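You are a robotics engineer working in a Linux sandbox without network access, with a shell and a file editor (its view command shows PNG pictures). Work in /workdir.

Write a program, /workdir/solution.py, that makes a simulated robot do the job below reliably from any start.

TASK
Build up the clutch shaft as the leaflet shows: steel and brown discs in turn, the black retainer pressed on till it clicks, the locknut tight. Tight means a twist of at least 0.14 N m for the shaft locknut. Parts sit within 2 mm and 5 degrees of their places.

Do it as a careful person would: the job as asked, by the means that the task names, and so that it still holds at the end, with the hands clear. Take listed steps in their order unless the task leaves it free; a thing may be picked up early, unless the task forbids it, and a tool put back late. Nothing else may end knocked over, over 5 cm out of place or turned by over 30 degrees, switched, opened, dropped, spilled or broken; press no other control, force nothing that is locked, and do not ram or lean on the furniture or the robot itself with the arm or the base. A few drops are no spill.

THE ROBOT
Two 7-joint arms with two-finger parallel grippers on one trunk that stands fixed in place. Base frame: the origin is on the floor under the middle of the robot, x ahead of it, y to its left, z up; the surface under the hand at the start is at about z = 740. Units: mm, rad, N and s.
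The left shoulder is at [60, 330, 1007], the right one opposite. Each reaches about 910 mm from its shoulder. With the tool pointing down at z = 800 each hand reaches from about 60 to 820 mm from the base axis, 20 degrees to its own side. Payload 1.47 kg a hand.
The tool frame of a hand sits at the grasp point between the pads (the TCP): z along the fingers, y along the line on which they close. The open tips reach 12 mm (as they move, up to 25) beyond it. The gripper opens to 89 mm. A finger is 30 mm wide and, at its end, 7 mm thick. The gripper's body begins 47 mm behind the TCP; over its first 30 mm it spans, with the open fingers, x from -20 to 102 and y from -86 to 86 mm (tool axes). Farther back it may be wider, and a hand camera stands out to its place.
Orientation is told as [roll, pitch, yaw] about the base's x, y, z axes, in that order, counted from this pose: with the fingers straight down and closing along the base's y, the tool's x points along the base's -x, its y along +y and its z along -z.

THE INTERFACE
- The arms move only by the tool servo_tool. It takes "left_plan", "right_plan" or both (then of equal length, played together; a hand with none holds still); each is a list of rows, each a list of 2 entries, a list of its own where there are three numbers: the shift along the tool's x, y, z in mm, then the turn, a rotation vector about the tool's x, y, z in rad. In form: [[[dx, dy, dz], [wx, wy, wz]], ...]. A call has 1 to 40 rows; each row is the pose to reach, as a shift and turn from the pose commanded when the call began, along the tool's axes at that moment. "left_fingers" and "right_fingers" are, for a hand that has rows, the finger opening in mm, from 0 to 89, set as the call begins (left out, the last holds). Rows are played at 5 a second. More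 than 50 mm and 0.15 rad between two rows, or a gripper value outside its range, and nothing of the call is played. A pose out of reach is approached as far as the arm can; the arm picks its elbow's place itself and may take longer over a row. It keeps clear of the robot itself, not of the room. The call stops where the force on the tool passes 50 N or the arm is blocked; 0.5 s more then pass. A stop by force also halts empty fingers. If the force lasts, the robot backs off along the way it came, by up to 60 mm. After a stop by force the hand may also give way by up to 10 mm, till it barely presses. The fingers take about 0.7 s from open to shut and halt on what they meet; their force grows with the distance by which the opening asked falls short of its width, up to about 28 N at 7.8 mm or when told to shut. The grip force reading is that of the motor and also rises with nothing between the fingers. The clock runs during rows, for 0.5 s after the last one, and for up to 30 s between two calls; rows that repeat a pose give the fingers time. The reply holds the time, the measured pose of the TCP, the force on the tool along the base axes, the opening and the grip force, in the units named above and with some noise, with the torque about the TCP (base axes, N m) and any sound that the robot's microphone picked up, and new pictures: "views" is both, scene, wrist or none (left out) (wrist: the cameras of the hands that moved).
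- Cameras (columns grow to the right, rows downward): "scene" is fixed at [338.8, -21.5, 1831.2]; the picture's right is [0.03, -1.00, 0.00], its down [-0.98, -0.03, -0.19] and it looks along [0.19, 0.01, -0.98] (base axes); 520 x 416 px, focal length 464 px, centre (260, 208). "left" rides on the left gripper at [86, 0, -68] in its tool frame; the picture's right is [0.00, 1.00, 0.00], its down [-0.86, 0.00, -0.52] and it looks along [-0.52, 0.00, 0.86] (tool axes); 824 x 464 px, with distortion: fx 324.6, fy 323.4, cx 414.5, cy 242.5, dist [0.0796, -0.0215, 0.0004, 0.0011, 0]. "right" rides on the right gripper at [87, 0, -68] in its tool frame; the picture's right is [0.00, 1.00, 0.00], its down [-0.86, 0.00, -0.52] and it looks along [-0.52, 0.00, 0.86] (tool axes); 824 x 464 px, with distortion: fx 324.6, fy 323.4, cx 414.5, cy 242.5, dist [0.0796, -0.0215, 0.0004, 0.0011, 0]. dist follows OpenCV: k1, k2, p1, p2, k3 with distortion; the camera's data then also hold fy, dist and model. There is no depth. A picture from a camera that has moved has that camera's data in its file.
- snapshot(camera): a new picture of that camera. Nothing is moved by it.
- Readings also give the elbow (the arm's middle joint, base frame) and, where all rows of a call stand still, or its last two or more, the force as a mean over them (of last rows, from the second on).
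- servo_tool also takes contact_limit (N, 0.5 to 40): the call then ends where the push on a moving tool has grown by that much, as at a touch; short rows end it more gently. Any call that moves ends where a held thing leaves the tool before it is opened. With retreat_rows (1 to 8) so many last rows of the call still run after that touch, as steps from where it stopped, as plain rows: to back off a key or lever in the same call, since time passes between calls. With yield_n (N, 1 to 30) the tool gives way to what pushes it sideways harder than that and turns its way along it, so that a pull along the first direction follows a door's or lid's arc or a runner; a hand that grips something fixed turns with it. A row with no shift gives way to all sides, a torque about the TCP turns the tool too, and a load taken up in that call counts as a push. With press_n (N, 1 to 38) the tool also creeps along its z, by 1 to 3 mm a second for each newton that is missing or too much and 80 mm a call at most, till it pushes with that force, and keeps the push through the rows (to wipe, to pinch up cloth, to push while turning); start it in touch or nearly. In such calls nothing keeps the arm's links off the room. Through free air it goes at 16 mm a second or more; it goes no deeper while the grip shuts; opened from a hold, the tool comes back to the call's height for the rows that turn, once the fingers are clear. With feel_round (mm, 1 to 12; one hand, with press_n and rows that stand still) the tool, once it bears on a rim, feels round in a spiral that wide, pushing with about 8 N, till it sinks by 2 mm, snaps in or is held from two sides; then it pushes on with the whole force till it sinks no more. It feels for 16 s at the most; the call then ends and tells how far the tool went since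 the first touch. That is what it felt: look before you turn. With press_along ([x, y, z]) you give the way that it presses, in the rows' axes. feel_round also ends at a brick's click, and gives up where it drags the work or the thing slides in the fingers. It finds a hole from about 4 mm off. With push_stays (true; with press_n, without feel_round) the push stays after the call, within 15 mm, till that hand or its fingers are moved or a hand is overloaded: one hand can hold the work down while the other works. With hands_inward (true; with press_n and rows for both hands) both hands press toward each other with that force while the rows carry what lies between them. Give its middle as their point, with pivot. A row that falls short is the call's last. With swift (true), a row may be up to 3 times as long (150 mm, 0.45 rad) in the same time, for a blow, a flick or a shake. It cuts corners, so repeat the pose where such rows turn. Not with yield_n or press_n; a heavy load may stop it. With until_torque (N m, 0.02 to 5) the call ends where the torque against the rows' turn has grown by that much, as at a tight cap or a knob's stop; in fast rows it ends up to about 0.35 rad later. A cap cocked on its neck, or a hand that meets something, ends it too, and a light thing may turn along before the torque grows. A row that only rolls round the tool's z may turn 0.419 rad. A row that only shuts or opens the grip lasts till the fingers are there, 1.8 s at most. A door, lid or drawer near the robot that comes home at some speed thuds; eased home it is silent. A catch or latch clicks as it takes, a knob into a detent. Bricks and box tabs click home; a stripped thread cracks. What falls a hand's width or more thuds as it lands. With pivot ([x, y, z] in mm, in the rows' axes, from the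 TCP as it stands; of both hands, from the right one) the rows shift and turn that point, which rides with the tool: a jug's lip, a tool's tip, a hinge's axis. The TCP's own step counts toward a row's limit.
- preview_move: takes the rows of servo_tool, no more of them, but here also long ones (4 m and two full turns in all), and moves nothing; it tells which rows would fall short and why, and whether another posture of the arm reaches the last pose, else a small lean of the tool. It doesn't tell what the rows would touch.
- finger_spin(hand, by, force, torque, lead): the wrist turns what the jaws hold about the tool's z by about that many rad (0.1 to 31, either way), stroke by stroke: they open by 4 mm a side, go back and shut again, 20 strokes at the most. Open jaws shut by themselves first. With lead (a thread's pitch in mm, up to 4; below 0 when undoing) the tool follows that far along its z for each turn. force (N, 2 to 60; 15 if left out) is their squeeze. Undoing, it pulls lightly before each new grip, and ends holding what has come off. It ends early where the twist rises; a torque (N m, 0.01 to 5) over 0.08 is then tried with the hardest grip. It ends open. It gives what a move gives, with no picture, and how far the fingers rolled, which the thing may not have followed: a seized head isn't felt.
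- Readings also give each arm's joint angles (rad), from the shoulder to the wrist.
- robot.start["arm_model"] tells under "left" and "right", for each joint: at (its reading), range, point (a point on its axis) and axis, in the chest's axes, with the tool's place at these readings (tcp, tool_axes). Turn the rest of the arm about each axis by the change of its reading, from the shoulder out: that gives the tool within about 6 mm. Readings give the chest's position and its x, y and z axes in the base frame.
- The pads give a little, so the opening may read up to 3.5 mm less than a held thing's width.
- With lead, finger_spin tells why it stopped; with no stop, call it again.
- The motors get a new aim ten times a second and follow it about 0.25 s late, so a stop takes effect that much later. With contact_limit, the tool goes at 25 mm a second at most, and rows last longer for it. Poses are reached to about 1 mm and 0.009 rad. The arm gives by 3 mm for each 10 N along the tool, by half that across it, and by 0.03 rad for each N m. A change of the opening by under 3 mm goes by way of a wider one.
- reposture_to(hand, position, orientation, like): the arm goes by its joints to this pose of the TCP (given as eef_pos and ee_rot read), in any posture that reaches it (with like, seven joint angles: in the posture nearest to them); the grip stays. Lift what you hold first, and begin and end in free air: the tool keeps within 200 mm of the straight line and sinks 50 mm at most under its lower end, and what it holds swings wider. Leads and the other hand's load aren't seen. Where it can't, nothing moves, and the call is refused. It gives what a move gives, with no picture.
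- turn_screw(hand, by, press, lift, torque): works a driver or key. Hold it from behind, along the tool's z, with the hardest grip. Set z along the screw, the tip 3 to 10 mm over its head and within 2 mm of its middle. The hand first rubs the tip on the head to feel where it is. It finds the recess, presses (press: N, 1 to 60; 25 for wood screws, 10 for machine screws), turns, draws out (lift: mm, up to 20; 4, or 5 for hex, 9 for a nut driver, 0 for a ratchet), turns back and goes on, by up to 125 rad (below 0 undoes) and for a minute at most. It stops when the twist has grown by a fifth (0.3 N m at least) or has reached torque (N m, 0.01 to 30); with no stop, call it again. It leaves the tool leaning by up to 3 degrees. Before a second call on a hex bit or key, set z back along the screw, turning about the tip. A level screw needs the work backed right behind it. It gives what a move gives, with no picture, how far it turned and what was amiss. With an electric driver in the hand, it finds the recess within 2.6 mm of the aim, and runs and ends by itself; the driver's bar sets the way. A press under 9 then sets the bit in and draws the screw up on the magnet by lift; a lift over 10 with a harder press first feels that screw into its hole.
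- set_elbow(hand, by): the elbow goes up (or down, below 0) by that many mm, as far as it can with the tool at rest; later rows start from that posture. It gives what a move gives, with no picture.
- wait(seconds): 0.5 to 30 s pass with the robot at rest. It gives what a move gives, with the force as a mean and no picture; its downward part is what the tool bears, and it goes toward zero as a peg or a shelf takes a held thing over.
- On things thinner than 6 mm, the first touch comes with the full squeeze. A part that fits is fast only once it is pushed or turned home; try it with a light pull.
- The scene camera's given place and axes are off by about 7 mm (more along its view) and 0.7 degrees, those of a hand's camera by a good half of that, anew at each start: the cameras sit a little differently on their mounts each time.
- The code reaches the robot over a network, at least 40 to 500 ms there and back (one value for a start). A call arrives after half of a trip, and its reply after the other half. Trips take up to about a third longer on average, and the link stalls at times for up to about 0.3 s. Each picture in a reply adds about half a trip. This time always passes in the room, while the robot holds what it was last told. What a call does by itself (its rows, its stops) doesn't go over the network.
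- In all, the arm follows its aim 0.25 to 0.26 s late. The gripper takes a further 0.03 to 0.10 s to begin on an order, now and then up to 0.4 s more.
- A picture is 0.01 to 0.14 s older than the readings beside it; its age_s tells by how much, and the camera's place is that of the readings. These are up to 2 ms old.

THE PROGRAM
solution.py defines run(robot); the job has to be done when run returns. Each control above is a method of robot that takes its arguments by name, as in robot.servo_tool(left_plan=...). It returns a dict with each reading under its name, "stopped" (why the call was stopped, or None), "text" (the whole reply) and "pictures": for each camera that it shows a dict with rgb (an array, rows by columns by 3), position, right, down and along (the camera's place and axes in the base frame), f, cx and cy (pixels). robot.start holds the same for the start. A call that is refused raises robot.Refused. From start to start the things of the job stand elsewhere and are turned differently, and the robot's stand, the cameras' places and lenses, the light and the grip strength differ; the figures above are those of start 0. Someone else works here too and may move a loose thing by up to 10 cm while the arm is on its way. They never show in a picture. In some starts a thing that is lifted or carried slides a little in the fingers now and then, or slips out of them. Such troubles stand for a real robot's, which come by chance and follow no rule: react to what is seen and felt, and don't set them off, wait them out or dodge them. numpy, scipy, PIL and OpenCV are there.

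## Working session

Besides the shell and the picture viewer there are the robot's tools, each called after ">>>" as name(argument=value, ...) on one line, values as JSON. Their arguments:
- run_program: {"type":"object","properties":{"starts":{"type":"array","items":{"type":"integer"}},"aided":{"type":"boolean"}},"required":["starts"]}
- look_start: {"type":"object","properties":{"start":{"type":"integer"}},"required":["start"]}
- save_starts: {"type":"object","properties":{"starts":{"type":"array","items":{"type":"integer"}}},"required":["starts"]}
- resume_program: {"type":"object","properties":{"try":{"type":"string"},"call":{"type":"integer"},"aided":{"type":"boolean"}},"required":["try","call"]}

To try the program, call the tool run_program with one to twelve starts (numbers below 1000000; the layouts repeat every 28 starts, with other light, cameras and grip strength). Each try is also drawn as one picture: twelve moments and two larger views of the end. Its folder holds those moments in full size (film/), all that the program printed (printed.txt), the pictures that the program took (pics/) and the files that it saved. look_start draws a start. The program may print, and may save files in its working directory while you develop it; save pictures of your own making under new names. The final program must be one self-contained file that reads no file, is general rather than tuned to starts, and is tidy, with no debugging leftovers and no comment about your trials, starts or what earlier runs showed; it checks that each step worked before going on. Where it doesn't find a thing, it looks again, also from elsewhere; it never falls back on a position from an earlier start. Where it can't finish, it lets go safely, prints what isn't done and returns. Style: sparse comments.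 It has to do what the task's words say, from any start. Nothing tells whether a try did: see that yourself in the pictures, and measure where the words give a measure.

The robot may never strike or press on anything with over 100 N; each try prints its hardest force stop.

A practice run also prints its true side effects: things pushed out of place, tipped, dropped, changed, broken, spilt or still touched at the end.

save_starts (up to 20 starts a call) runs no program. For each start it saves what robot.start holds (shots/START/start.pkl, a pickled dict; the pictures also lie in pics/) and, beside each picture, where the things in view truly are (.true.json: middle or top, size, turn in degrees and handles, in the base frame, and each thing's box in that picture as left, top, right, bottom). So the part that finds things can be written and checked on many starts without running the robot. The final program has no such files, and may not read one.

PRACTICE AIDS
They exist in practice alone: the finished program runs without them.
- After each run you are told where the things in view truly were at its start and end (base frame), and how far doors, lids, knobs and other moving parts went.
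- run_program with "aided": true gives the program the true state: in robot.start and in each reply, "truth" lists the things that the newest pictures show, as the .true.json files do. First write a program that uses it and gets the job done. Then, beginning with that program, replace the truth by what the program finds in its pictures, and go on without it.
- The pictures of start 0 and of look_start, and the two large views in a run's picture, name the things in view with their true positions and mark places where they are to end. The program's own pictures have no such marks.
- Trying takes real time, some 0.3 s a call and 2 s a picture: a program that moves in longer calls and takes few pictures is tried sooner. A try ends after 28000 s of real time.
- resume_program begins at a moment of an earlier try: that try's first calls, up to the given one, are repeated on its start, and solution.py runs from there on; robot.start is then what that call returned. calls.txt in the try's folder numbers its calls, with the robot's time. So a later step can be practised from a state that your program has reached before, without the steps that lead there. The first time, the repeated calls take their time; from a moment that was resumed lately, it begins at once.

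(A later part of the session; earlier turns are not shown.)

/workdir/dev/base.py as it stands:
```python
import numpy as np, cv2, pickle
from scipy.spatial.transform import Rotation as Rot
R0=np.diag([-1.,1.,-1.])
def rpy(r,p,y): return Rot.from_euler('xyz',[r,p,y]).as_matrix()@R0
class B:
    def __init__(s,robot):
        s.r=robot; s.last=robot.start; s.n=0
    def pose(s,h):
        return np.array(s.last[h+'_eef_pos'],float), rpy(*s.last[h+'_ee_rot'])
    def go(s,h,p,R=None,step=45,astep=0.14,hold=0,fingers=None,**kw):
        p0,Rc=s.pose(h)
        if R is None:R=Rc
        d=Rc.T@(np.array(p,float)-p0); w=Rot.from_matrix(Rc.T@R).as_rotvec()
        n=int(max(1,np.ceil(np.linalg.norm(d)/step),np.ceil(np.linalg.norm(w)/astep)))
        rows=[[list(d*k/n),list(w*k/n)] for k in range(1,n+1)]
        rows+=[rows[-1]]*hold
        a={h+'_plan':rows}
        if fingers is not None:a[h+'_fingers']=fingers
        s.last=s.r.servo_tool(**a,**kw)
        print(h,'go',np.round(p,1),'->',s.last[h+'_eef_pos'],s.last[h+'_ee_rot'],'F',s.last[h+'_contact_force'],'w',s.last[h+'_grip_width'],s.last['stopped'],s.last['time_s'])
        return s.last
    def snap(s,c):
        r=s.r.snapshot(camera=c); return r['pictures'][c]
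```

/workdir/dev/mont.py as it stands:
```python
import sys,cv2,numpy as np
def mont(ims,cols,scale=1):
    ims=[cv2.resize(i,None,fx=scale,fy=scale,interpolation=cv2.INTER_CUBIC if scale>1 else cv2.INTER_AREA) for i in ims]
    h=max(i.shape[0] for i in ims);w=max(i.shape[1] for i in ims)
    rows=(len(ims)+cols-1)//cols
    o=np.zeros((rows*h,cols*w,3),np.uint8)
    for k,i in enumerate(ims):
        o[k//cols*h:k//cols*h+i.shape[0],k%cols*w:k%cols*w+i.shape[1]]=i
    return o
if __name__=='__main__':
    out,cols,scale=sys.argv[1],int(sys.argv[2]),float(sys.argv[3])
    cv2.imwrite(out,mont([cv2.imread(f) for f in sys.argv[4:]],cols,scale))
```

View /workdir/dev/m.png

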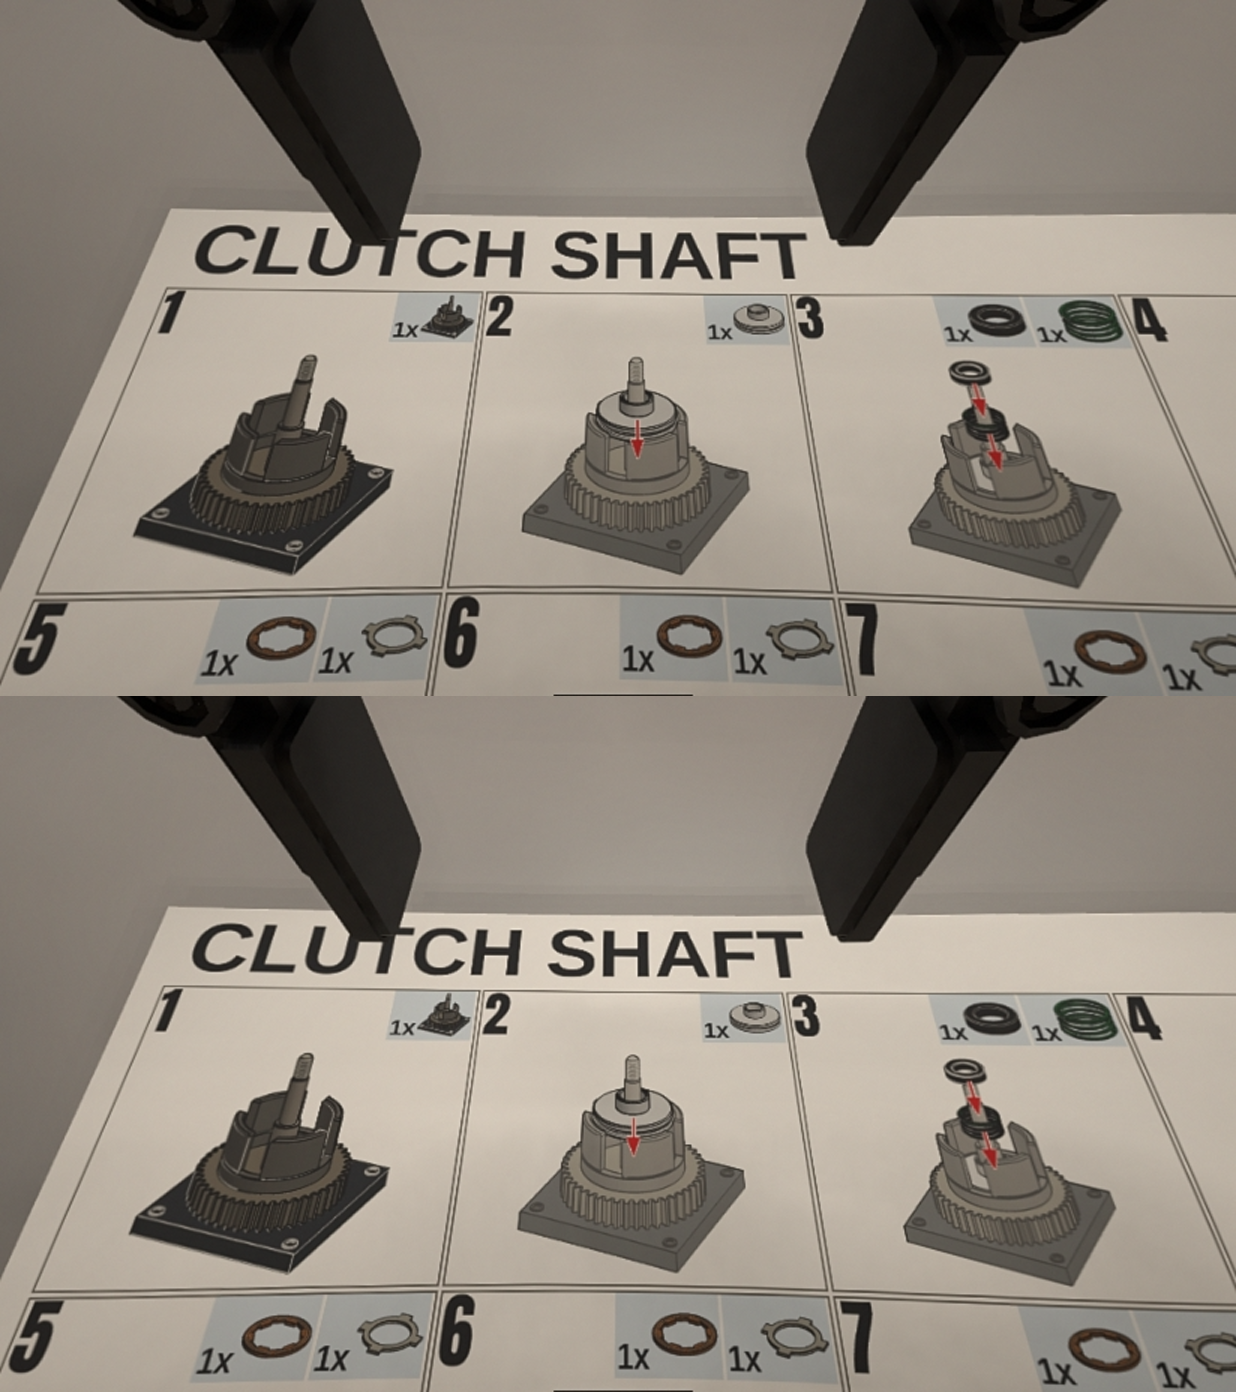

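View /workdir/dev/m2.png

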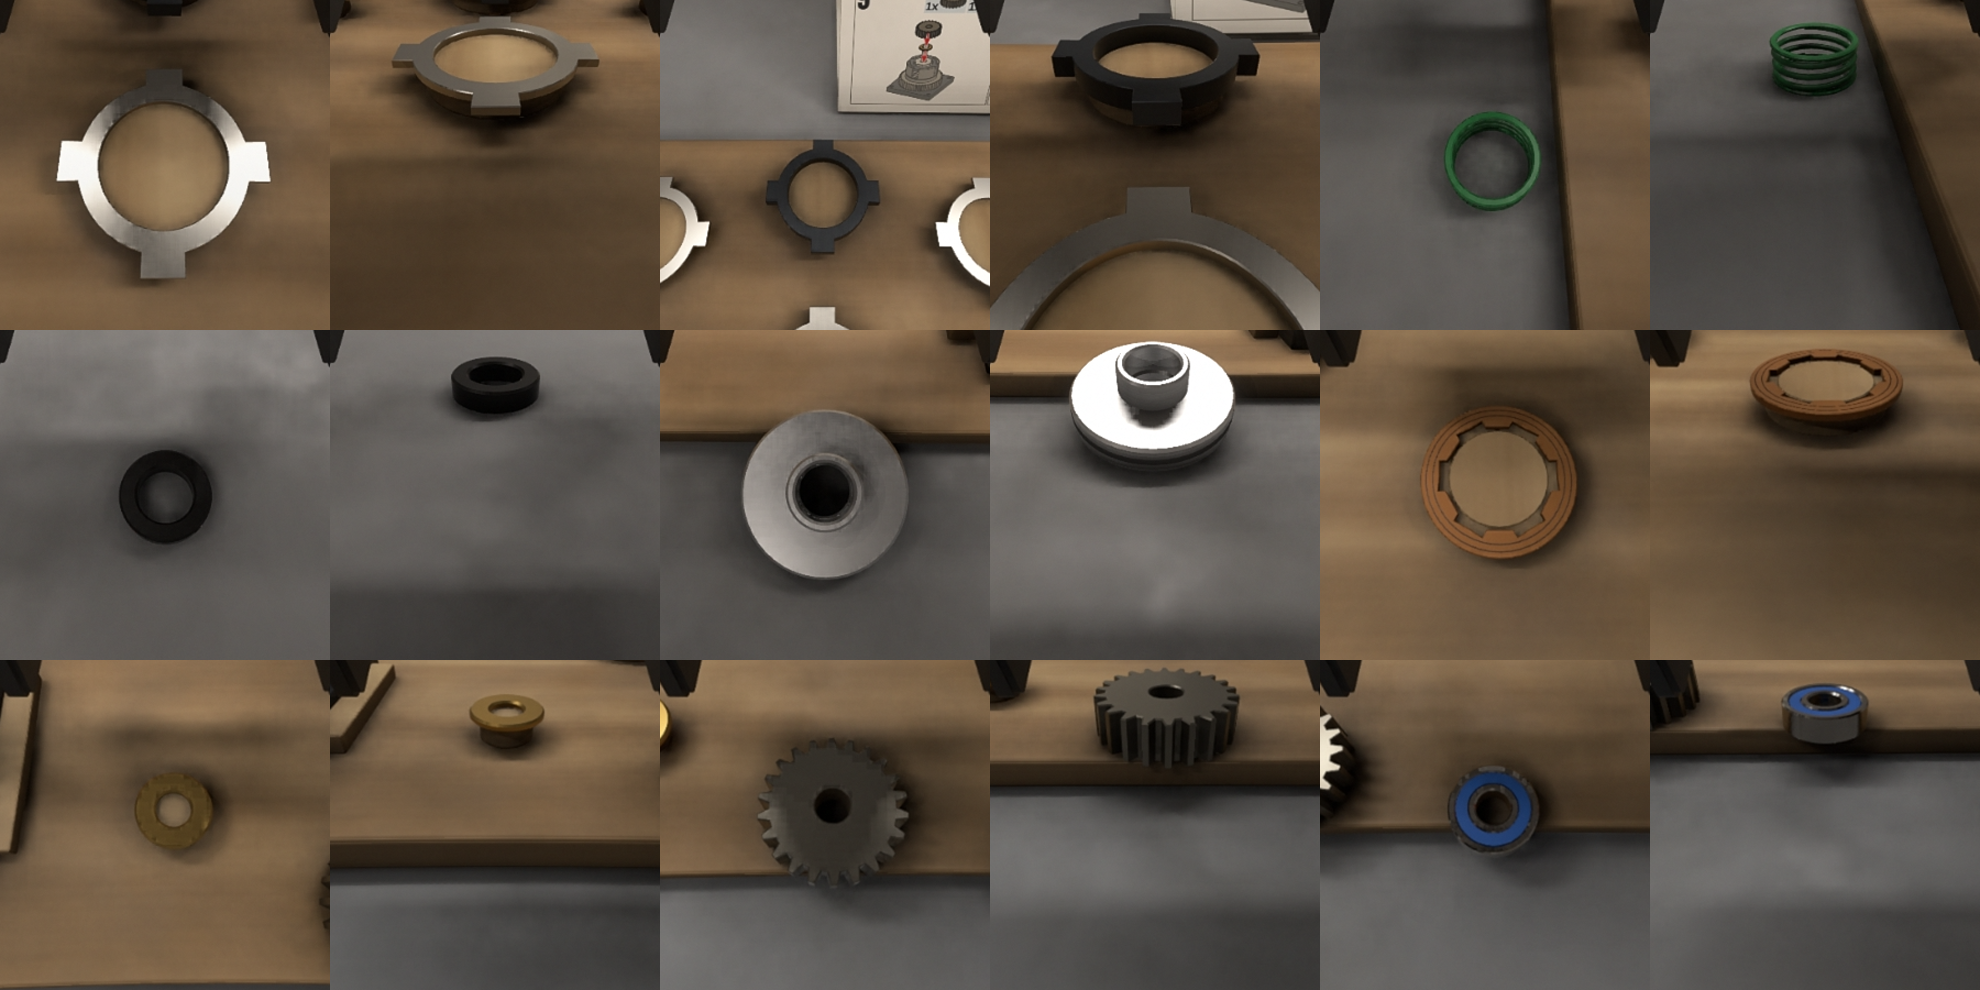

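```bash
cd /workdir
python3 - <<'E'
import pickle,numpy as np,cv2,sys
sys.path.insert(0,'dev')
from mont import mont
from base import *
ims=[]
for s in range(8):
    st=pickle.load(open(f'shots/{s}/start.pkl','rb'))
    for h in ['left','right']:
        p=st['pictures'][h]; R=rpy(*st[h+'_ee_rot']); t=np.array(st[h+'_eef_pos'])
        print(s,h,np.round(R.T@(p['position']-t),1),np.round(R.T@p['along'],4),np.round(R.T@p['right'],4),p['f'],p['fy'],p['cx'],p['cy'],p['dist'],st[h+'_grip_width'])
        ims.append(cv2.convertScaleAbs(p['rgb'][280:400,200:320,::-1],alpha=2))
cv2.imwrite('dev/m.png',mont(ims,8,2))
a=cv2.rotate(cv2.imread('runs/005_start0/pics/037_right.png'),cv2.ROTATE_180)[190:350,330:490]
b=cv2.rotate(cv2.imread('runs/004_start0/pics/026_right.png'),cv2.ROTATE_180)[170:290,360:500]
c=cv2.rotate(cv2.imread('runs/004_start0/pics/003_right.png'),cv2.ROTATE_180)[20:180,410:570]
d=cv2.rotate(cv2.imread('runs/005_start0/pics/048_right.png'),cv2.ROTATE_180)[190:350,330:490]
cv2.imwrite('dev/m2.png',mont([cv2.convertScaleAbs(x,alpha=1.5) for x in [a,b,c,d]],2,4))
E
```

```text
0 left [ 86.4   0.5 -68.3] [-5.169e-01  3.000e-04  8.561e-01] [1.3e-03 1.0e+00 4.0e-04] 324.6 323.4 414.5 242.5 [ 0.0796 -0.0215  0.0004  0.0011  0.    ] 89.3
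0 right [ 86.8   0.2 -68.2] [-5.175e-01  4.000e-04  8.557e-01] [1.3e-03 1.0e+00 4.0e-04] 324.6 323.4 414.5 242.5 [ 0.0796 -0.0215  0.0004  0.0011  0.    ] 88.9
1 left [ 86.2  -0.5 -68.1] [-0.5168  0.      0.8561] [4.e-04 1.e+00 2.e-04] 324.6 323.4 414.5 242.5 [ 0.0796 -0.0215  0.0004  0.0011  0.    ] 88.9
1 right [ 86.2  -0.2 -68.5] [-5.168e-01 -1.000e-04  8.561e-01] [0.e+00 1.e+00 1.e-04] 324.6 323.4 414.5 242.5 [ 0.0796 -0.0215  0.0004  0.0011  0.    ] 88.8
2 left [ 86.2  -0.7 -68.4] [-5.174e-01 -7.000e-04  8.558e-01] [6.0e-04 1.0e+00 1.2e-03] 324.6 323.4 414.5 242.5 [ 0.0796 -0.0215  0.0004  0.0011  0.    ] 88.6
2 right [ 86.1  -0.3 -68.6] [-0.5174 -0.0015  0.8557] [-1.4e-03  1.0e+00  9.0e-04] 324.6 323.4 414.5 242.5 [ 0.0796 -0.0215  0.0004  0.0011  0.    ] 88.9
3 left [ 85.7   0.1 -68. ] [-5.185e-01 -4.000e-04  8.551e-01] [2.e-04 1.e+00 6.e-04] 324.6 323.4 414.5 242.5 [ 0.0796 -0.0215  0.0004  0.0011  0.    ] 89.0
3 right [ 86.4   0.6 -68.5] [-5.184e-01 -3.000e-04  8.551e-01] [1.e-04 1.e+00 4.e-04] 324.6 323.4 414.5 242.5 [ 0.0796 -0.0215  0.0004  0.0011  0.    ] 89.1
4 left [ 86.7   0.4 -68.4] [-0.5177  0.0011  0.8555] [ 1.4e-03  1.0e+00 -3.0e-04] 324.6 323.4 414.5 242.5 [ 0.0796 -0.0215  0.0004  0.0011  0.    ] 88.9
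4 right [ 87.2   0.6 -68.4] [-5.180e-01  5.000e-04  8.554e-01] [1.3e-03 1.0e+00 1.0e-04] 324.6 323.4 414.5 242.5 [ 0.0796 -0.0215  0.0004  0.0011  0.    ] 89.1
5 left [ 86.6   0.7 -68.2] [-5.17e-01 -4.00e-04  8.56e-01] [-6.e-04  1.e+00  1.e-04] 324.6 323.4 414.5 242.5 [ 0.0796 -0.0215  0.0004  0.0011  0.    ] 88.8
5 right [ 87.2   0.5 -68.3] [-5.172e-01  5.000e-04  8.559e-01] [-7.e-04  1.e+00 -9.e-04] 324.6 323.4 414.5 242.5 [ 0.0796 -0.0215  0.0004  0.0011  0.    ] 88.7
6 left [ 86.9  -0.4 -68.5] [-5.178e-01  3.000e-04  8.555e-01] [1.7e-03 1.0e+00 7.0e-04] 324.6 323.4 414.5 242.5 [ 0.0796 -0.0215  0.0004  0.0011  0.    ] 88.8
6 right [ 86.2  -0.4 -68. ] [-5.179e-01  6.000e-04  8.554e-01] [1.7e-03 1.0e+00 4.0e-04] 324.6 323.4 414.5 242.5 [ 0.0796 -0.0215  0.0004  0.0011  0.    ] 89.0
7 left [ 87.    0.4 -68.3] [-5.172e-01 -3.000e-04  8.558e-01] [-2.e-04  1.e+00  3.e-04] 324.6 323.4 414.5 242.5 [ 0.0796 -0.0215  0.0004  0.0011  0.    ] 88.8
7 right [ 87.   -0.1 -68.6] [-0.5167 -0.0009  0.8562] [-8.e-04  1.e+00  5.e-04] 324.6 323.4 414.5 242.5 [ 0.0796 -0.0215  0.0004  0.0011  0.    ] 88.8
```

View /workdir/dev/m.png

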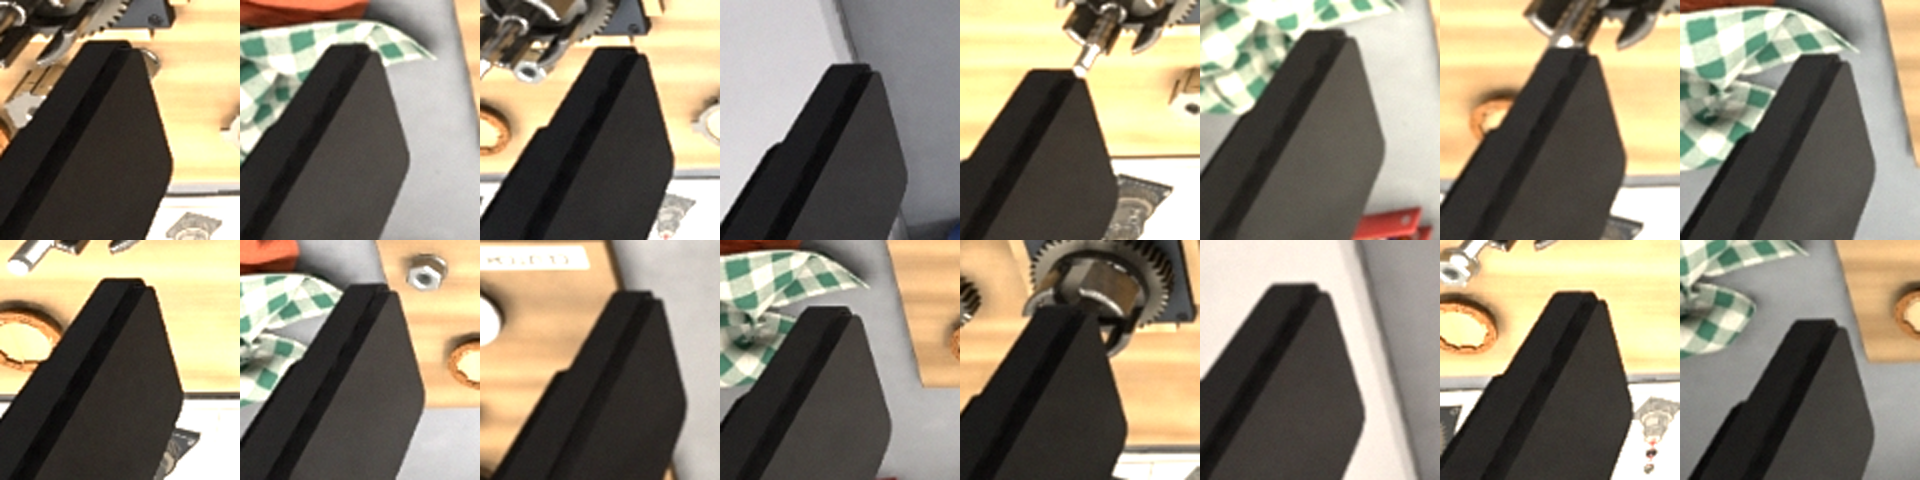

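View /workdir/dev/m2.png

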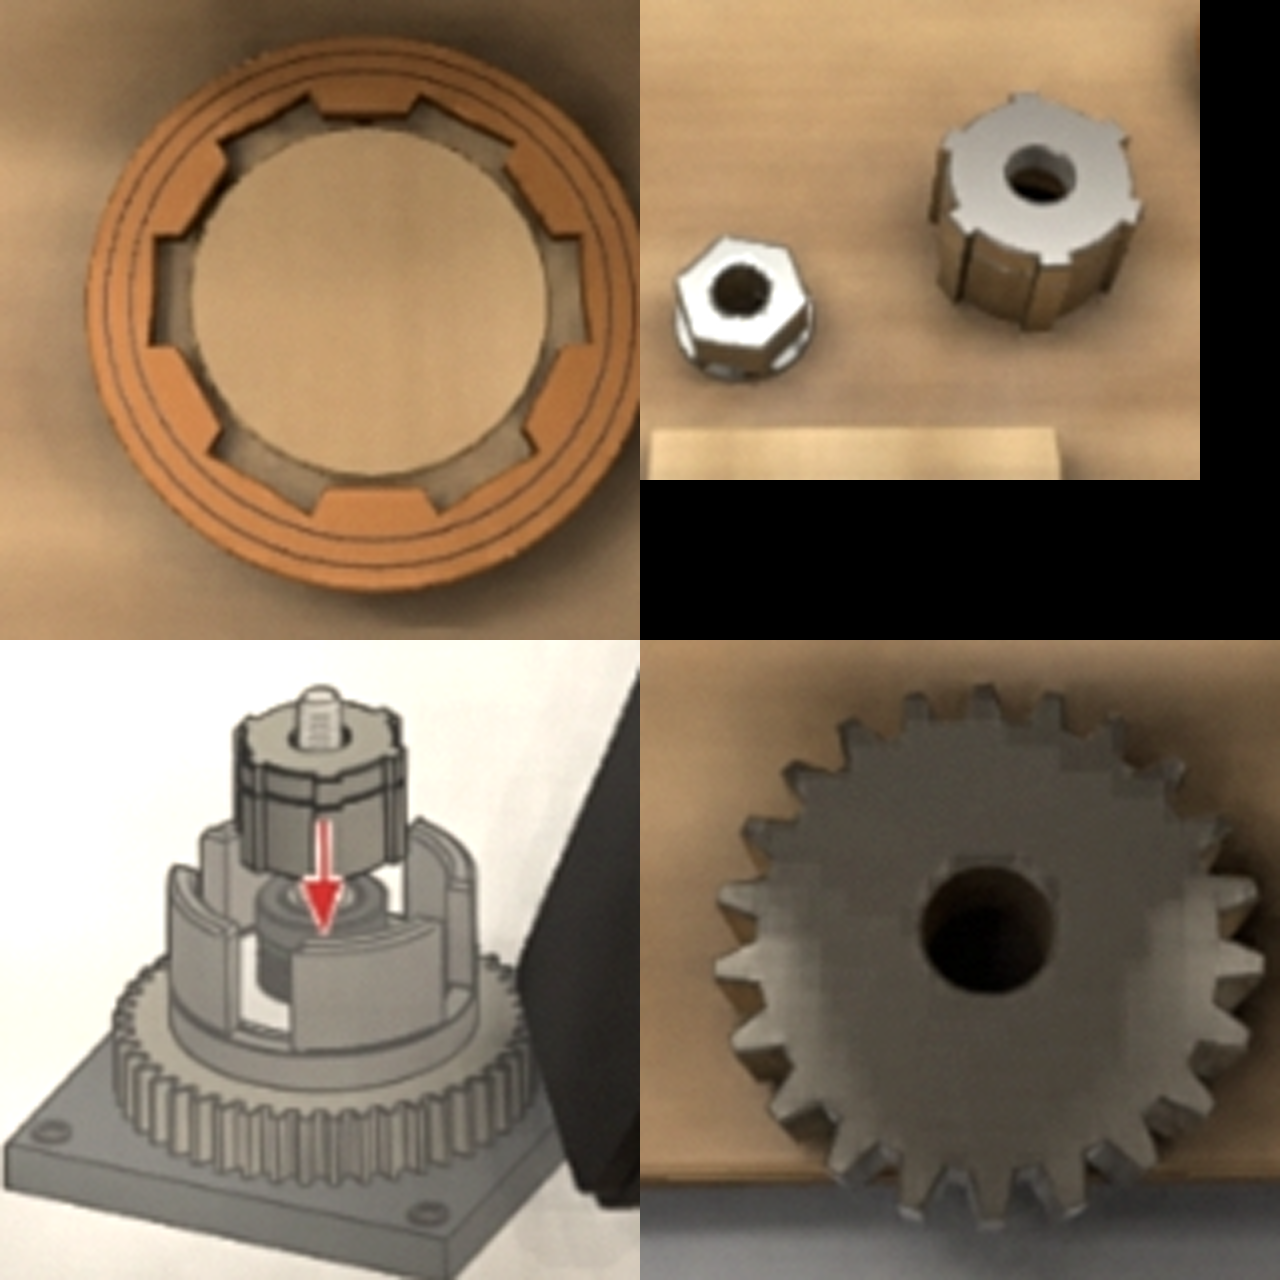

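```bash
cd /workdir; cat > dev/cam.py <<'E'
import numpy as np, cv2, json, glob
from scipy.spatial.transform import Rotation as Rot
from scipy.optimize import least_squares
def load(f):
    d=json.load(open(f[:-4]+'.json')); d['rgb']=cv2.imread(f)[:,:,::-1].copy(); return d
class Cam:
    def __init__(s,p,corr=np.zeros(6)):
        s.p=p; s.rgb=p['rgb']
        s.K=np.array([[p['f'],0,p['cx']],[0,p.get('fy',p['f']),p['cy']],[0,0,1.]]); s.D=np.array(p.get('dist',np.zeros(5)),float)
        s.Rn=Rot.from_matrix(np.array([p['right'],p['down'],p['along']]).T).as_matrix(); s.tn=np.array(p['position'],float)
        s.set(corr)
    def set(s,c):
        s.R=s.Rn@Rot.from_rotvec(c[3:]).as_matrix(); s.t=s.tn+s.Rn@c[:3]; return s
    def proj(s,X):
        X=np.asarray(X,float); q=(X-s.t)@s.R; x=q[...,0]/q[...,2]; y=q[...,1]/q[...,2]; r=x*x+y*y
        k1,k2,p1,p2,k3=s.D; g=1+r*(k1+r*(k2+r*k3))
        return np.stack([s.K[0,0]*(x*g+2*p1*x*y+p2*(r+2*x*x))+s.K[0,2], s.K[1,1]*(y*g+p1*(r+2*y*y)+2*p2*x*y)+s.K[1,2]],-1)
    def norm(s,uv):
        return cv2.undistortPointsIter(np.asarray(uv,float).reshape(-1,1,2),s.K,s.D,None,None,(3,20,1e-9)).reshape(-1,2)
    def ray(s,uv):
        n=s.norm(uv); d=np.c_[n,np.ones(len(n))]@s.R.T; return d/np.linalg.norm(d,axis=1)[:,None]
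    def at_z(s,uv,z):
        d=s.ray(uv); return s.t+d*((z-s.t[2])/d[:,2])[:,None]
    def warp(s,o,ex,ey,n,m):
        g=np.stack(np.meshgrid(np.arange(n),np.arange(m)),-1)
        X=np.array(o)+g[...,:1]*np.array(ex)+g[...,1:]*np.array(ey)
        uv=s.proj(X).astype(np.float32)
        return cv2.remap(s.rgb,uv[...,0],uv[...,1],cv2.INTER_CUBIC)
E
cat > dev/ba.py <<'E'
import sys; sys.path.insert(0,'dev')
from cam import *
def calib(cams,verbose=True):
    sift=cv2.SIFT_create(3000,contrastThreshold=0.015,enable_precise_upscale=True)
    F=[]
    for c in cams:
        g=cv2.cvtColor(c.rgb,cv2.COLOR_RGB2GRAY)
        k,d=sift.detectAndCompute(g,None); F.append((c.norm([x.pt for x in k]),d))
    M=[]; bf=cv2.BFMatcher()
    for i in range(len(cams)):
        for j in range(i):
            if np.linalg.norm(cams[i].tn-cams[j].tn)<15: continue
            m=[a for a,b in bf.knnMatch(F[i][1],F[j][1],k=2) if a.distance<0.7*b.distance]
            if len(m)>5: M.append((i,j,np.c_[F[i][0][[a.queryIdx for a in m]],np.ones(len(m))],np.c_[F[j][0][[a.trainIdx for a in m]],np.ones(len(m))]))
    def res(x,M):
        for c in cams:c.set(x)
        o=[]
        for i,j,a,b in M:
            A,B=cams[i],cams[j]; t=B.t-A.t; t/=np.linalg.norm(t)
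            E=A.R.T@np.cross(np.eye(3),t)@B.R
            l1=b@E.T; l2=a@E
            o.append(324*(a*l1).sum(1)/np.sqrt((l1[:,:2]**2).sum(1)+(l2[:,:2]**2).sum(1)))
        return o
    x=np.zeros(6)
    for th in [12,4,1.5,1.0]:
        r=res(x,M); M2=[(i,j,a[abs(e)<th],b[abs(e)<th]) for (i,j,a,b),e in zip(M,r)]
        s=least_squares(lambda x:np.concatenate(res(x,M2)),x,loss='cauchy',f_scale=th/4,x_scale=[1,1,1,.003,.003,.003]); x=s.x
    r=np.concatenate(res(x,M2))
    if verbose:
        print(len(r),'rms',r.std().round(3),'x',x[:3].round(2),np.degrees(x[3:]).round(3),'sd',(np.sqrt(np.diag(np.linalg.inv(s.jac.T@s.jac)))*r.std()*[1,1,1,57,57,57]).round(3))
    return x
if __name__=='__main__':
    for h in ['left','right']:
        for runs in (['004'],['005'],['003','004','005']):
            fs=[f for r in runs for f in sorted(glob.glob(f'runs/{r}_start0/pics/*_{h}.png'))]
            print(h,runs); calib([Cam(load(f)) for f in fs])
E
time python3 dev/ba.py
```

```text
left ['004']
1492 rms 0.292 x [-1.67  8.99  1.38] [ 0.018 -0.104  0.176] sd [5.230e+00 1.277e+00 3.600e-01 1.500e-02 1.600e-02 5.000e-03]
left ['005']
511 rms 0.338 x [-17.72   3.68   2.38] [ 0.036 -0.138  0.021] sd [11.408  0.303  0.348  0.018  0.02   0.019]
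left ['003', '004', '005']
3092 rms 0.337 x [25.91  3.47  2.32] [ 0.025 -0.042  0.149] sd [2.49  0.129 0.059 0.007 0.009 0.005]
right ['004']
3307 rms 0.349 x [21.81  1.1  -6.16] [ 0.045 -0.008  0.291] sd [6.656 0.236 0.139 0.008 0.01  0.007]
right ['005']
657 rms 0.365 x [ 4.75  0.96 -5.52] [ 0.082 -0.109  0.197] sd [0.181 0.244 0.296 0.024 0.023 0.031]
right ['003', '004', '005']
11508 rms 0.344 x [ 4.23  1.75 -6.69] [ 0.072 -0.038  0.287] sd [0.06  0.074 0.061 0.004 0.004 0.003]
real	0m20.492s
user	0m31.938s
sys	0m1.125s
```

```bash
cd /workdir; cat > dev/meas.py <<'E'
import sys; sys.path.insert(0,'dev')
from cam import *
from mont import mont
def grid(im,u0,v0,du,dv,step=10):
    im=np.ascontiguousarray(im[:,:,::-1]); im=(255*(im/255.)**0.6).astype(np.uint8)
    o=im.copy()
    for k in range(-200,200):
        u=k*step; x=int(round((u-u0)/du))
        if 0<=x<im.shape[1]: cv2.line(o,(x,0),(x,im.shape[0]),(0,255,255),1); cv2.putText(im,str(u),(x+2,12),0,.4,(255,255,0)); cv2.putText(o,str(u),(x+2,12),0,.4,(255,255,0))
        y=int(round((u-v0)/dv))
        if 0<=y<im.shape[0]: cv2.line(o,(0,y),(im.shape[1],y),(0,255,255),1); cv2.putText(im,str(u),(2,y-2),0,.4,(255,255,0)); cv2.putText(o,str(u),(2,y-2),0,.4,(255,255,0))
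    return cv2.addWeighted(im,.75,o,.25,0)
def side(c,ctr,half,z0,z1,s=0.15):
    d=np.array([ctr[0],ctr[1],0])-c.t; d[2]=0; d/=np.linalg.norm(d); e=np.array([d[1],-d[0],0])
    o=np.array([ctr[0],ctr[1],z1])-e*half
    return grid(c.warp(o,e*s,[0,0,-s],int(2*half/s),int((z1-z0)/s)),-half,z1,s,-s)
def top(c,ctr,half,s=0.15,step=10):
    o=np.array(ctr,float)+[half,half,0]
    return grid(c.warp(o,[0,-s,0],[-s,0,0],int(2*half/s),int(2*half/s)),half,half,-s,-s,step)
E
python3 - <<'E'
import sys; sys.path.insert(0,'dev')
from meas import *
x=np.r_[4.23,1.75,-6.69,np.radians([0.072,-0.038,0.287])]
ims=[side(Cam(load(f'runs/004_start0/pics/{n}_right.png'),x),(555,-20),60,745,880) for n in ['030','028']]
cv2.imwrite('dev/m.png',mont(ims,2))
ims=[top(Cam(load(f'runs/004_start0/pics/{n}_right.png'),x),(555,-20,z),60) for n,z in [('024',764),('024',820)]]
cv2.imwrite('dev/m2.png',mont(ims,2))
E
```

```text
(no output)
```

View /workdir/dev/m.png

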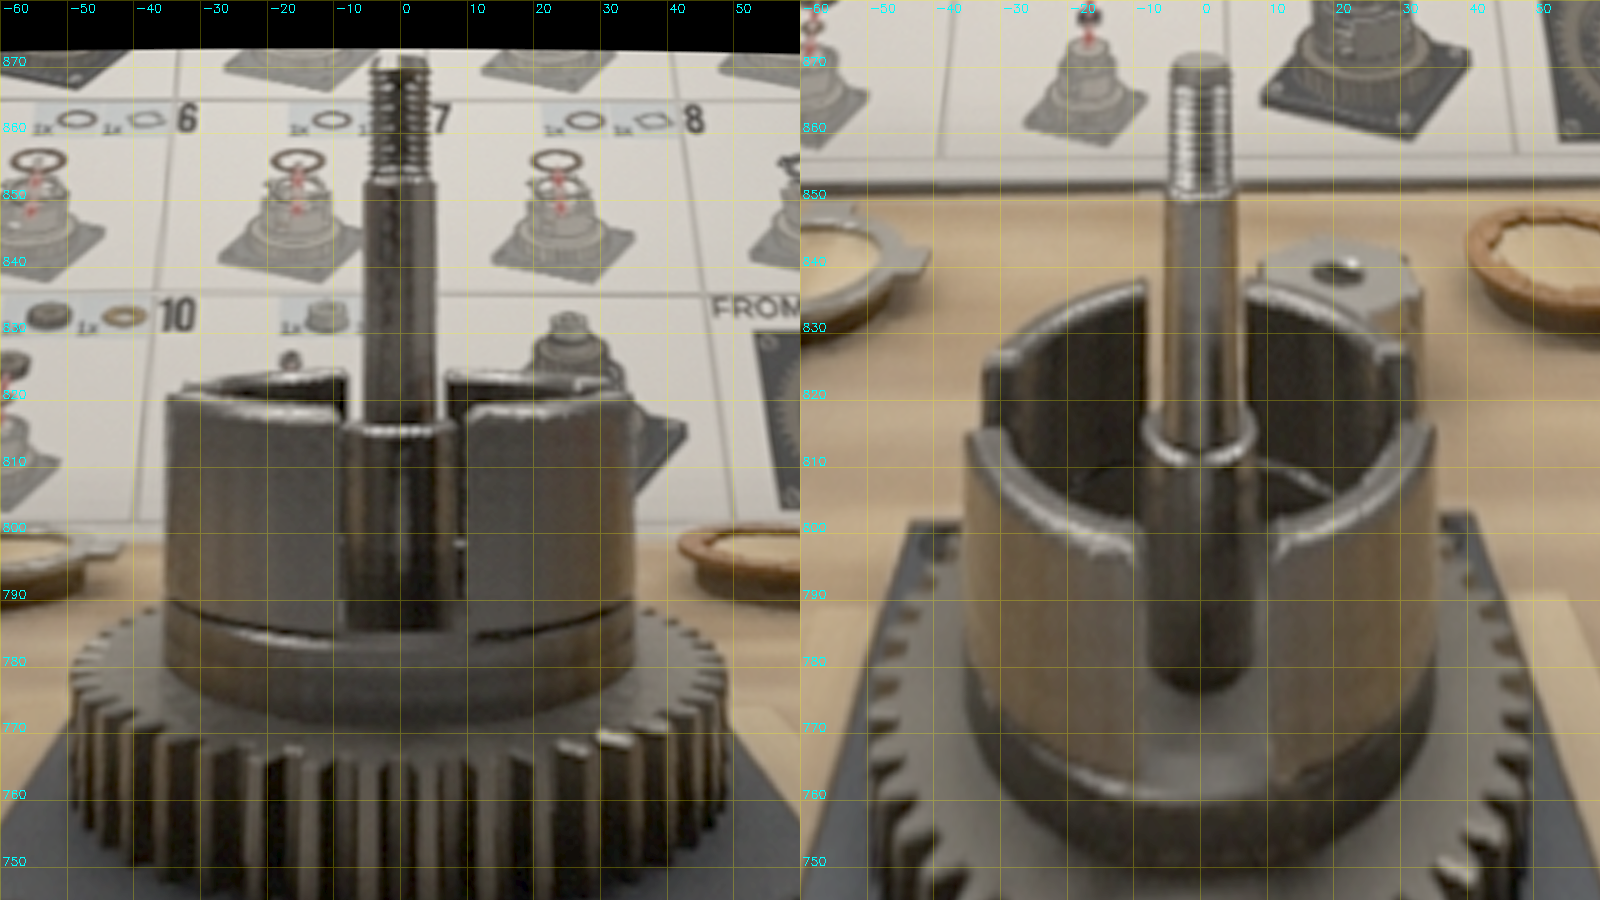

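View /workdir/dev/m2.png

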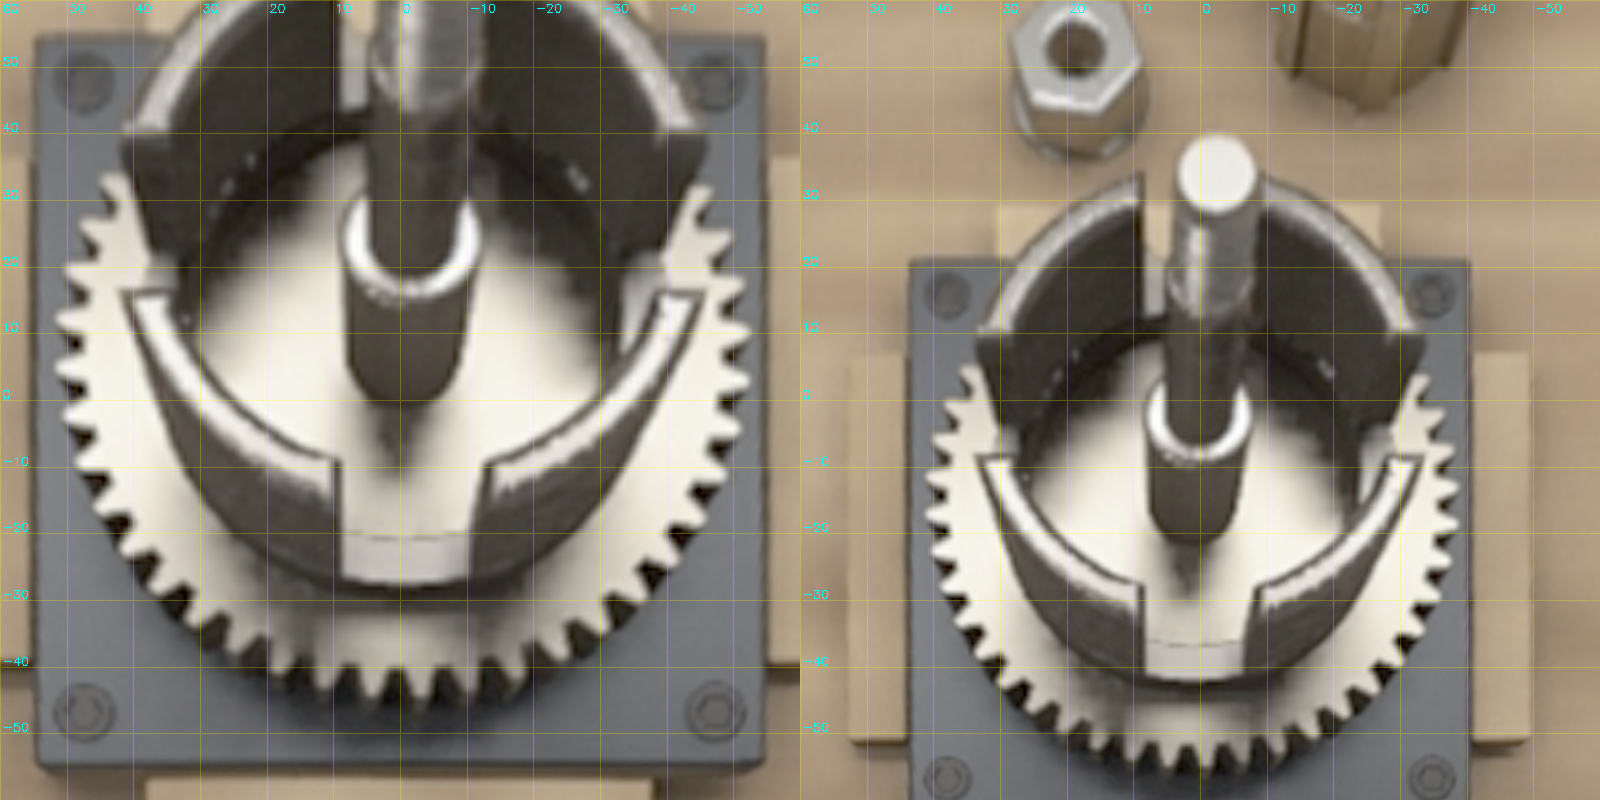

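```bash
cd /workdir; df -h . | tail -1
cat dev/base.py > solution.py; cat >> solution.py <<'E'
def run(robot):
    b=B(robot)
    h='right'
    for tgt in ([400,-150,850],[450,-120,900]):
        for k in range(5):
            r=b.go(h,tgt,rpy(0,0,0),hold=1,views='wrist' if k in(0,3) else 'none')
            if r['pictures']:
                p=r['pictures'][h]; t,R=b.pose(h); print('  cam',np.round(R.T@(p['position']-t),2),np.round(R.T@p['along'],4),np.round(R.T@p['right'],4))
        for k in range(3):
            r=robot.wait(seconds=0.5); print('wait',r[h+'_eef_pos'],r[h+'_ee_rot'],r.get(h+'_mean force'))
        for k in range(3):
            r=robot.servo_tool(right_plan=[[[0,0,0],[0,0,0]]]); print('zero',r[h+'_eef_pos'],r[h+'_ee_rot'])
        for k in range(6):
            r=robot.servo_tool(right_plan=[[[0.3,0,0],[0,0,0]]]); print('dx.3',r[h+'_eef_pos'],r[h+'_ee_rot'])
        b.last=r
    for w in [89,70,55,40,25,10,0]:
        b.go(h,[380,-150,775],rpy(0,0,0),hold=4,fingers=w,views='wrist')
        r=b.go(h,[380,-150,745],rpy(0,0,0),step=1.5,contact_limit=3)
        if w==89: print(r['text'])
        r=robot.wait(seconds=0.5); b.last=r; print('   wait',r[h+'_eef_pos'],r[h+'_contact_force'],r.get(h+'_mean force'))
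        r=robot.servo_tool(right_plan=[[[0,0,-10],[0,0,0]]]*2); b.last=r; print('   up10',r[h+'_eef_pos'],r[h+'_contact_force'])
    print(robot.preview_move(right_plan=[[[-500,0,0],[0,0,0]]]))
    print(robot.preview_move(right_plan=[[[0,0,-100],[0,0,-2]]]))
    print(robot.preview_move(right_plan=[[[0,0,-100],[0,0,2]]]))
E
```

```text
/dev/vda        252G  1.5G   80G   2% /
```

>>> run_program(starts=[0])

```text
start 0: the program ran to its end; ended at 89 s after 65 calls; force stops 0; side effects: none; picture: runs/006_start0/film.png
truly, at the start (base frame, mm): clutch piston middle [452.0, 98.0, 757.0], turned 17.0 degrees; green return spring middle [664.0, 372.0, 747.0], turned 15.0 degrees; splined hub middle [666.0, -56.0, 766.0], turned 124.0 degrees; lugged steel disc middle [710.0, 85.0, 762.0], turned -90.0 degrees; brown sintered disc middle [710.0, -125.0, 762.0], turned -90.0 degrees; lugged steel disc middle [640.0, 185.0, 762.0], turned -90.0 degrees; brown sintered disc middle [640.0, -225.0, 762.0], turned -90.0 degrees; lugged steel disc middle [710.0, 285.0, 762.0], turned -90.0 degrees; brown sintered disc middle [710.0, -325.0, 762.0], turned -90.0 degrees; thick backing disc middle [733.0, 185.0, 765.0], turned -90.0 degrees; brass thrust washer middle [530.0, -145.0, 762.0], turned -90.0 degrees; clutch pinion middle [496.0, -221.0, 760.0], turned 60.0 degrees; blue sealed bearing middle [480.0, -299.0, 757.0], turned -130.0 degrees; black spring retainer middle [381.0, 247.0, 744.0], turned -129.0 degrees; shaft locknut middle [649.0, 2.0, 759.0], turned -162.0 degrees; clutch basket middle [555.0, -20.0, 811.0], turned -90.0 degrees
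truly, at the end (base frame, mm): clutch piston middle [452.0, 98.0, 757.0], turned 17.0 degrees; green return spring middle [664.0, 372.0, 747.0], turned 15.0 degrees; splined hub middle [666.0, -56.0, 766.0], turned 124.0 degrees; lugged steel disc middle [710.0, 85.0, 762.0], turned -90.0 degrees; brown sintered disc middle [710.0, -125.0, 762.0], turned -90.0 degrees; lugged steel disc middle [640.0, 185.0, 762.0], turned -90.0 degrees; brown sintered disc middle [640.0, -225.0, 762.0], turned -90.0 degrees; lugged steel disc middle [710.0, 285.0, 762.0], turned -90.0 degrees; brown sintered disc middle [710.0, -325.0, 762.0], turned -90.0 degrees; thick backing disc middle [733.0, 185.0, 765.0], turned -90.0 degrees; brass thrust washer middle [530.0, -145.0, 762.0], turned -90.0 degrees; clutch pinion middle [496.0, -221.0, 760.0], turned 60.0 degrees; blue sealed bearing middle [480.0, -299.0, 757.0], turned -130.0 degrees; black spring retainer middle [381.0, 247.0, 744.0], turned -129.0 degrees; shaft locknut middle [649.0, 2.0, 759.0], turned -162.0 degrees; clutch basket middle [555.0, -20.0, 811.0], turned -90.0 degrees
ed by as much as was asked; the commanded pose now lies on the row's line, as far along as the tool got 65.2
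   wait [380.5, -149.8, 764.3] [-0.1, -0.1, 0.8] [0.16, 0.05, 0.36]
   up10 [380.1, -149.6, 774.1] [0.0, -0.4, 0.1]
right go [ 380 -150  775] -> [380.4, -150.7, 775.1] [0.0, 0.0, 0.0] F [-0.2, -0.1, 0.0] w 24.7 None 69.4
right go [ 380 -150  745] -> [380.7, -150.2, 765.2] [0.0, -0.001, 0.0] F [0.3, -0.2, 2.1] w 24.7 stopped in row 8 (right hand): the force on the tool changed by as much as was asked; the commanded pose now lies on the row's line, as far along as the tool got 72.0
   wait [380.5, -150.2, 765.1] [1.3, -0.1, 2.4] [0.99, -0.03, 2.02]
   up10 [380.3, -149.9, 775.2] [0.1, 0.0, -0.1]
right go [ 380 -150  775] -> [380.5, -149.8, 775.2] [0.0, 0.0, 0.0] F [-0.6, -0.1, 0.5] w 10.0 None 76.2
right go [ 380 -150  745] -> [380.8, -150.1, 765.0] [0.0, 0.0, 0.0] F [0.1, 0.7, -0.3] w 10.0 stopped in row 9 (right hand): the force on the tool changed by as much as was asked; the commanded pose now lies on the row's line, as far along as the tool got 78.9
   wait [380.8, -150.1, 765.0] [-0.1, 0.7, 0.3] [0.06, 0.01, 0.37]
   up10 [379.4, -150.2, 775.4] [0.1, 0.1, 0.0]
right go [ 380 -150  775] -> [380.6, -150.0, 774.7] [0.0, 0.0, 0.0] F [0.8, 0.4, 0.2] w 0.0 None 83.1
right go [ 380 -150  745] -> [380.6, -149.9, 764.2] [0.0, 0.0, 0.0] F [0.4, -0.1, -0.1] w 0.0 stopped in row 9 (right hand): the force on the tool changed by as much as was asked; the commanded pose now lies on the row's line, as far along as the tool got 85.8
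   wait [380.5, -150.1, 764.2] [0.1, -0.5, 0.0] [0.19, -0.03, -0.1]
   up10 [380.1, -150.1, 773.8] [0.6, -0.2, -0.3]
{'stopped': None, 'text': 'right hand would fall short: row 1 (row 1: the arm is stretched; short by 118.0 mm and 0.0 rad; no clear posture reaches the last pose from here)', 'right hand would fall short': 'row 1 (row 1: the arm is stretched; short by 118.0 mm and 0.0 rad; no clear posture reaches the last pose from here)', 'pictures': {}}
{'stopped': None, 'text': 'right hand would fall short: row 1 (row 1: joint 2, 7 at its end (1 is at the shoulder); short by 28.0 mm and 0.576 rad; another posture of the arm reaches the last pose)', 'right hand would fall short': 'row 1 (row 1: joint 2, 7 at its end (1 is at the shoulder); short by 28.0 mm and 0.576 rad; another posture of the arm reaches the last pose)', 'pictures': {}}
{'stopped': None, 'text': 'every row is in reach', 'every row is in reach': '', 'pictures': {}}
```

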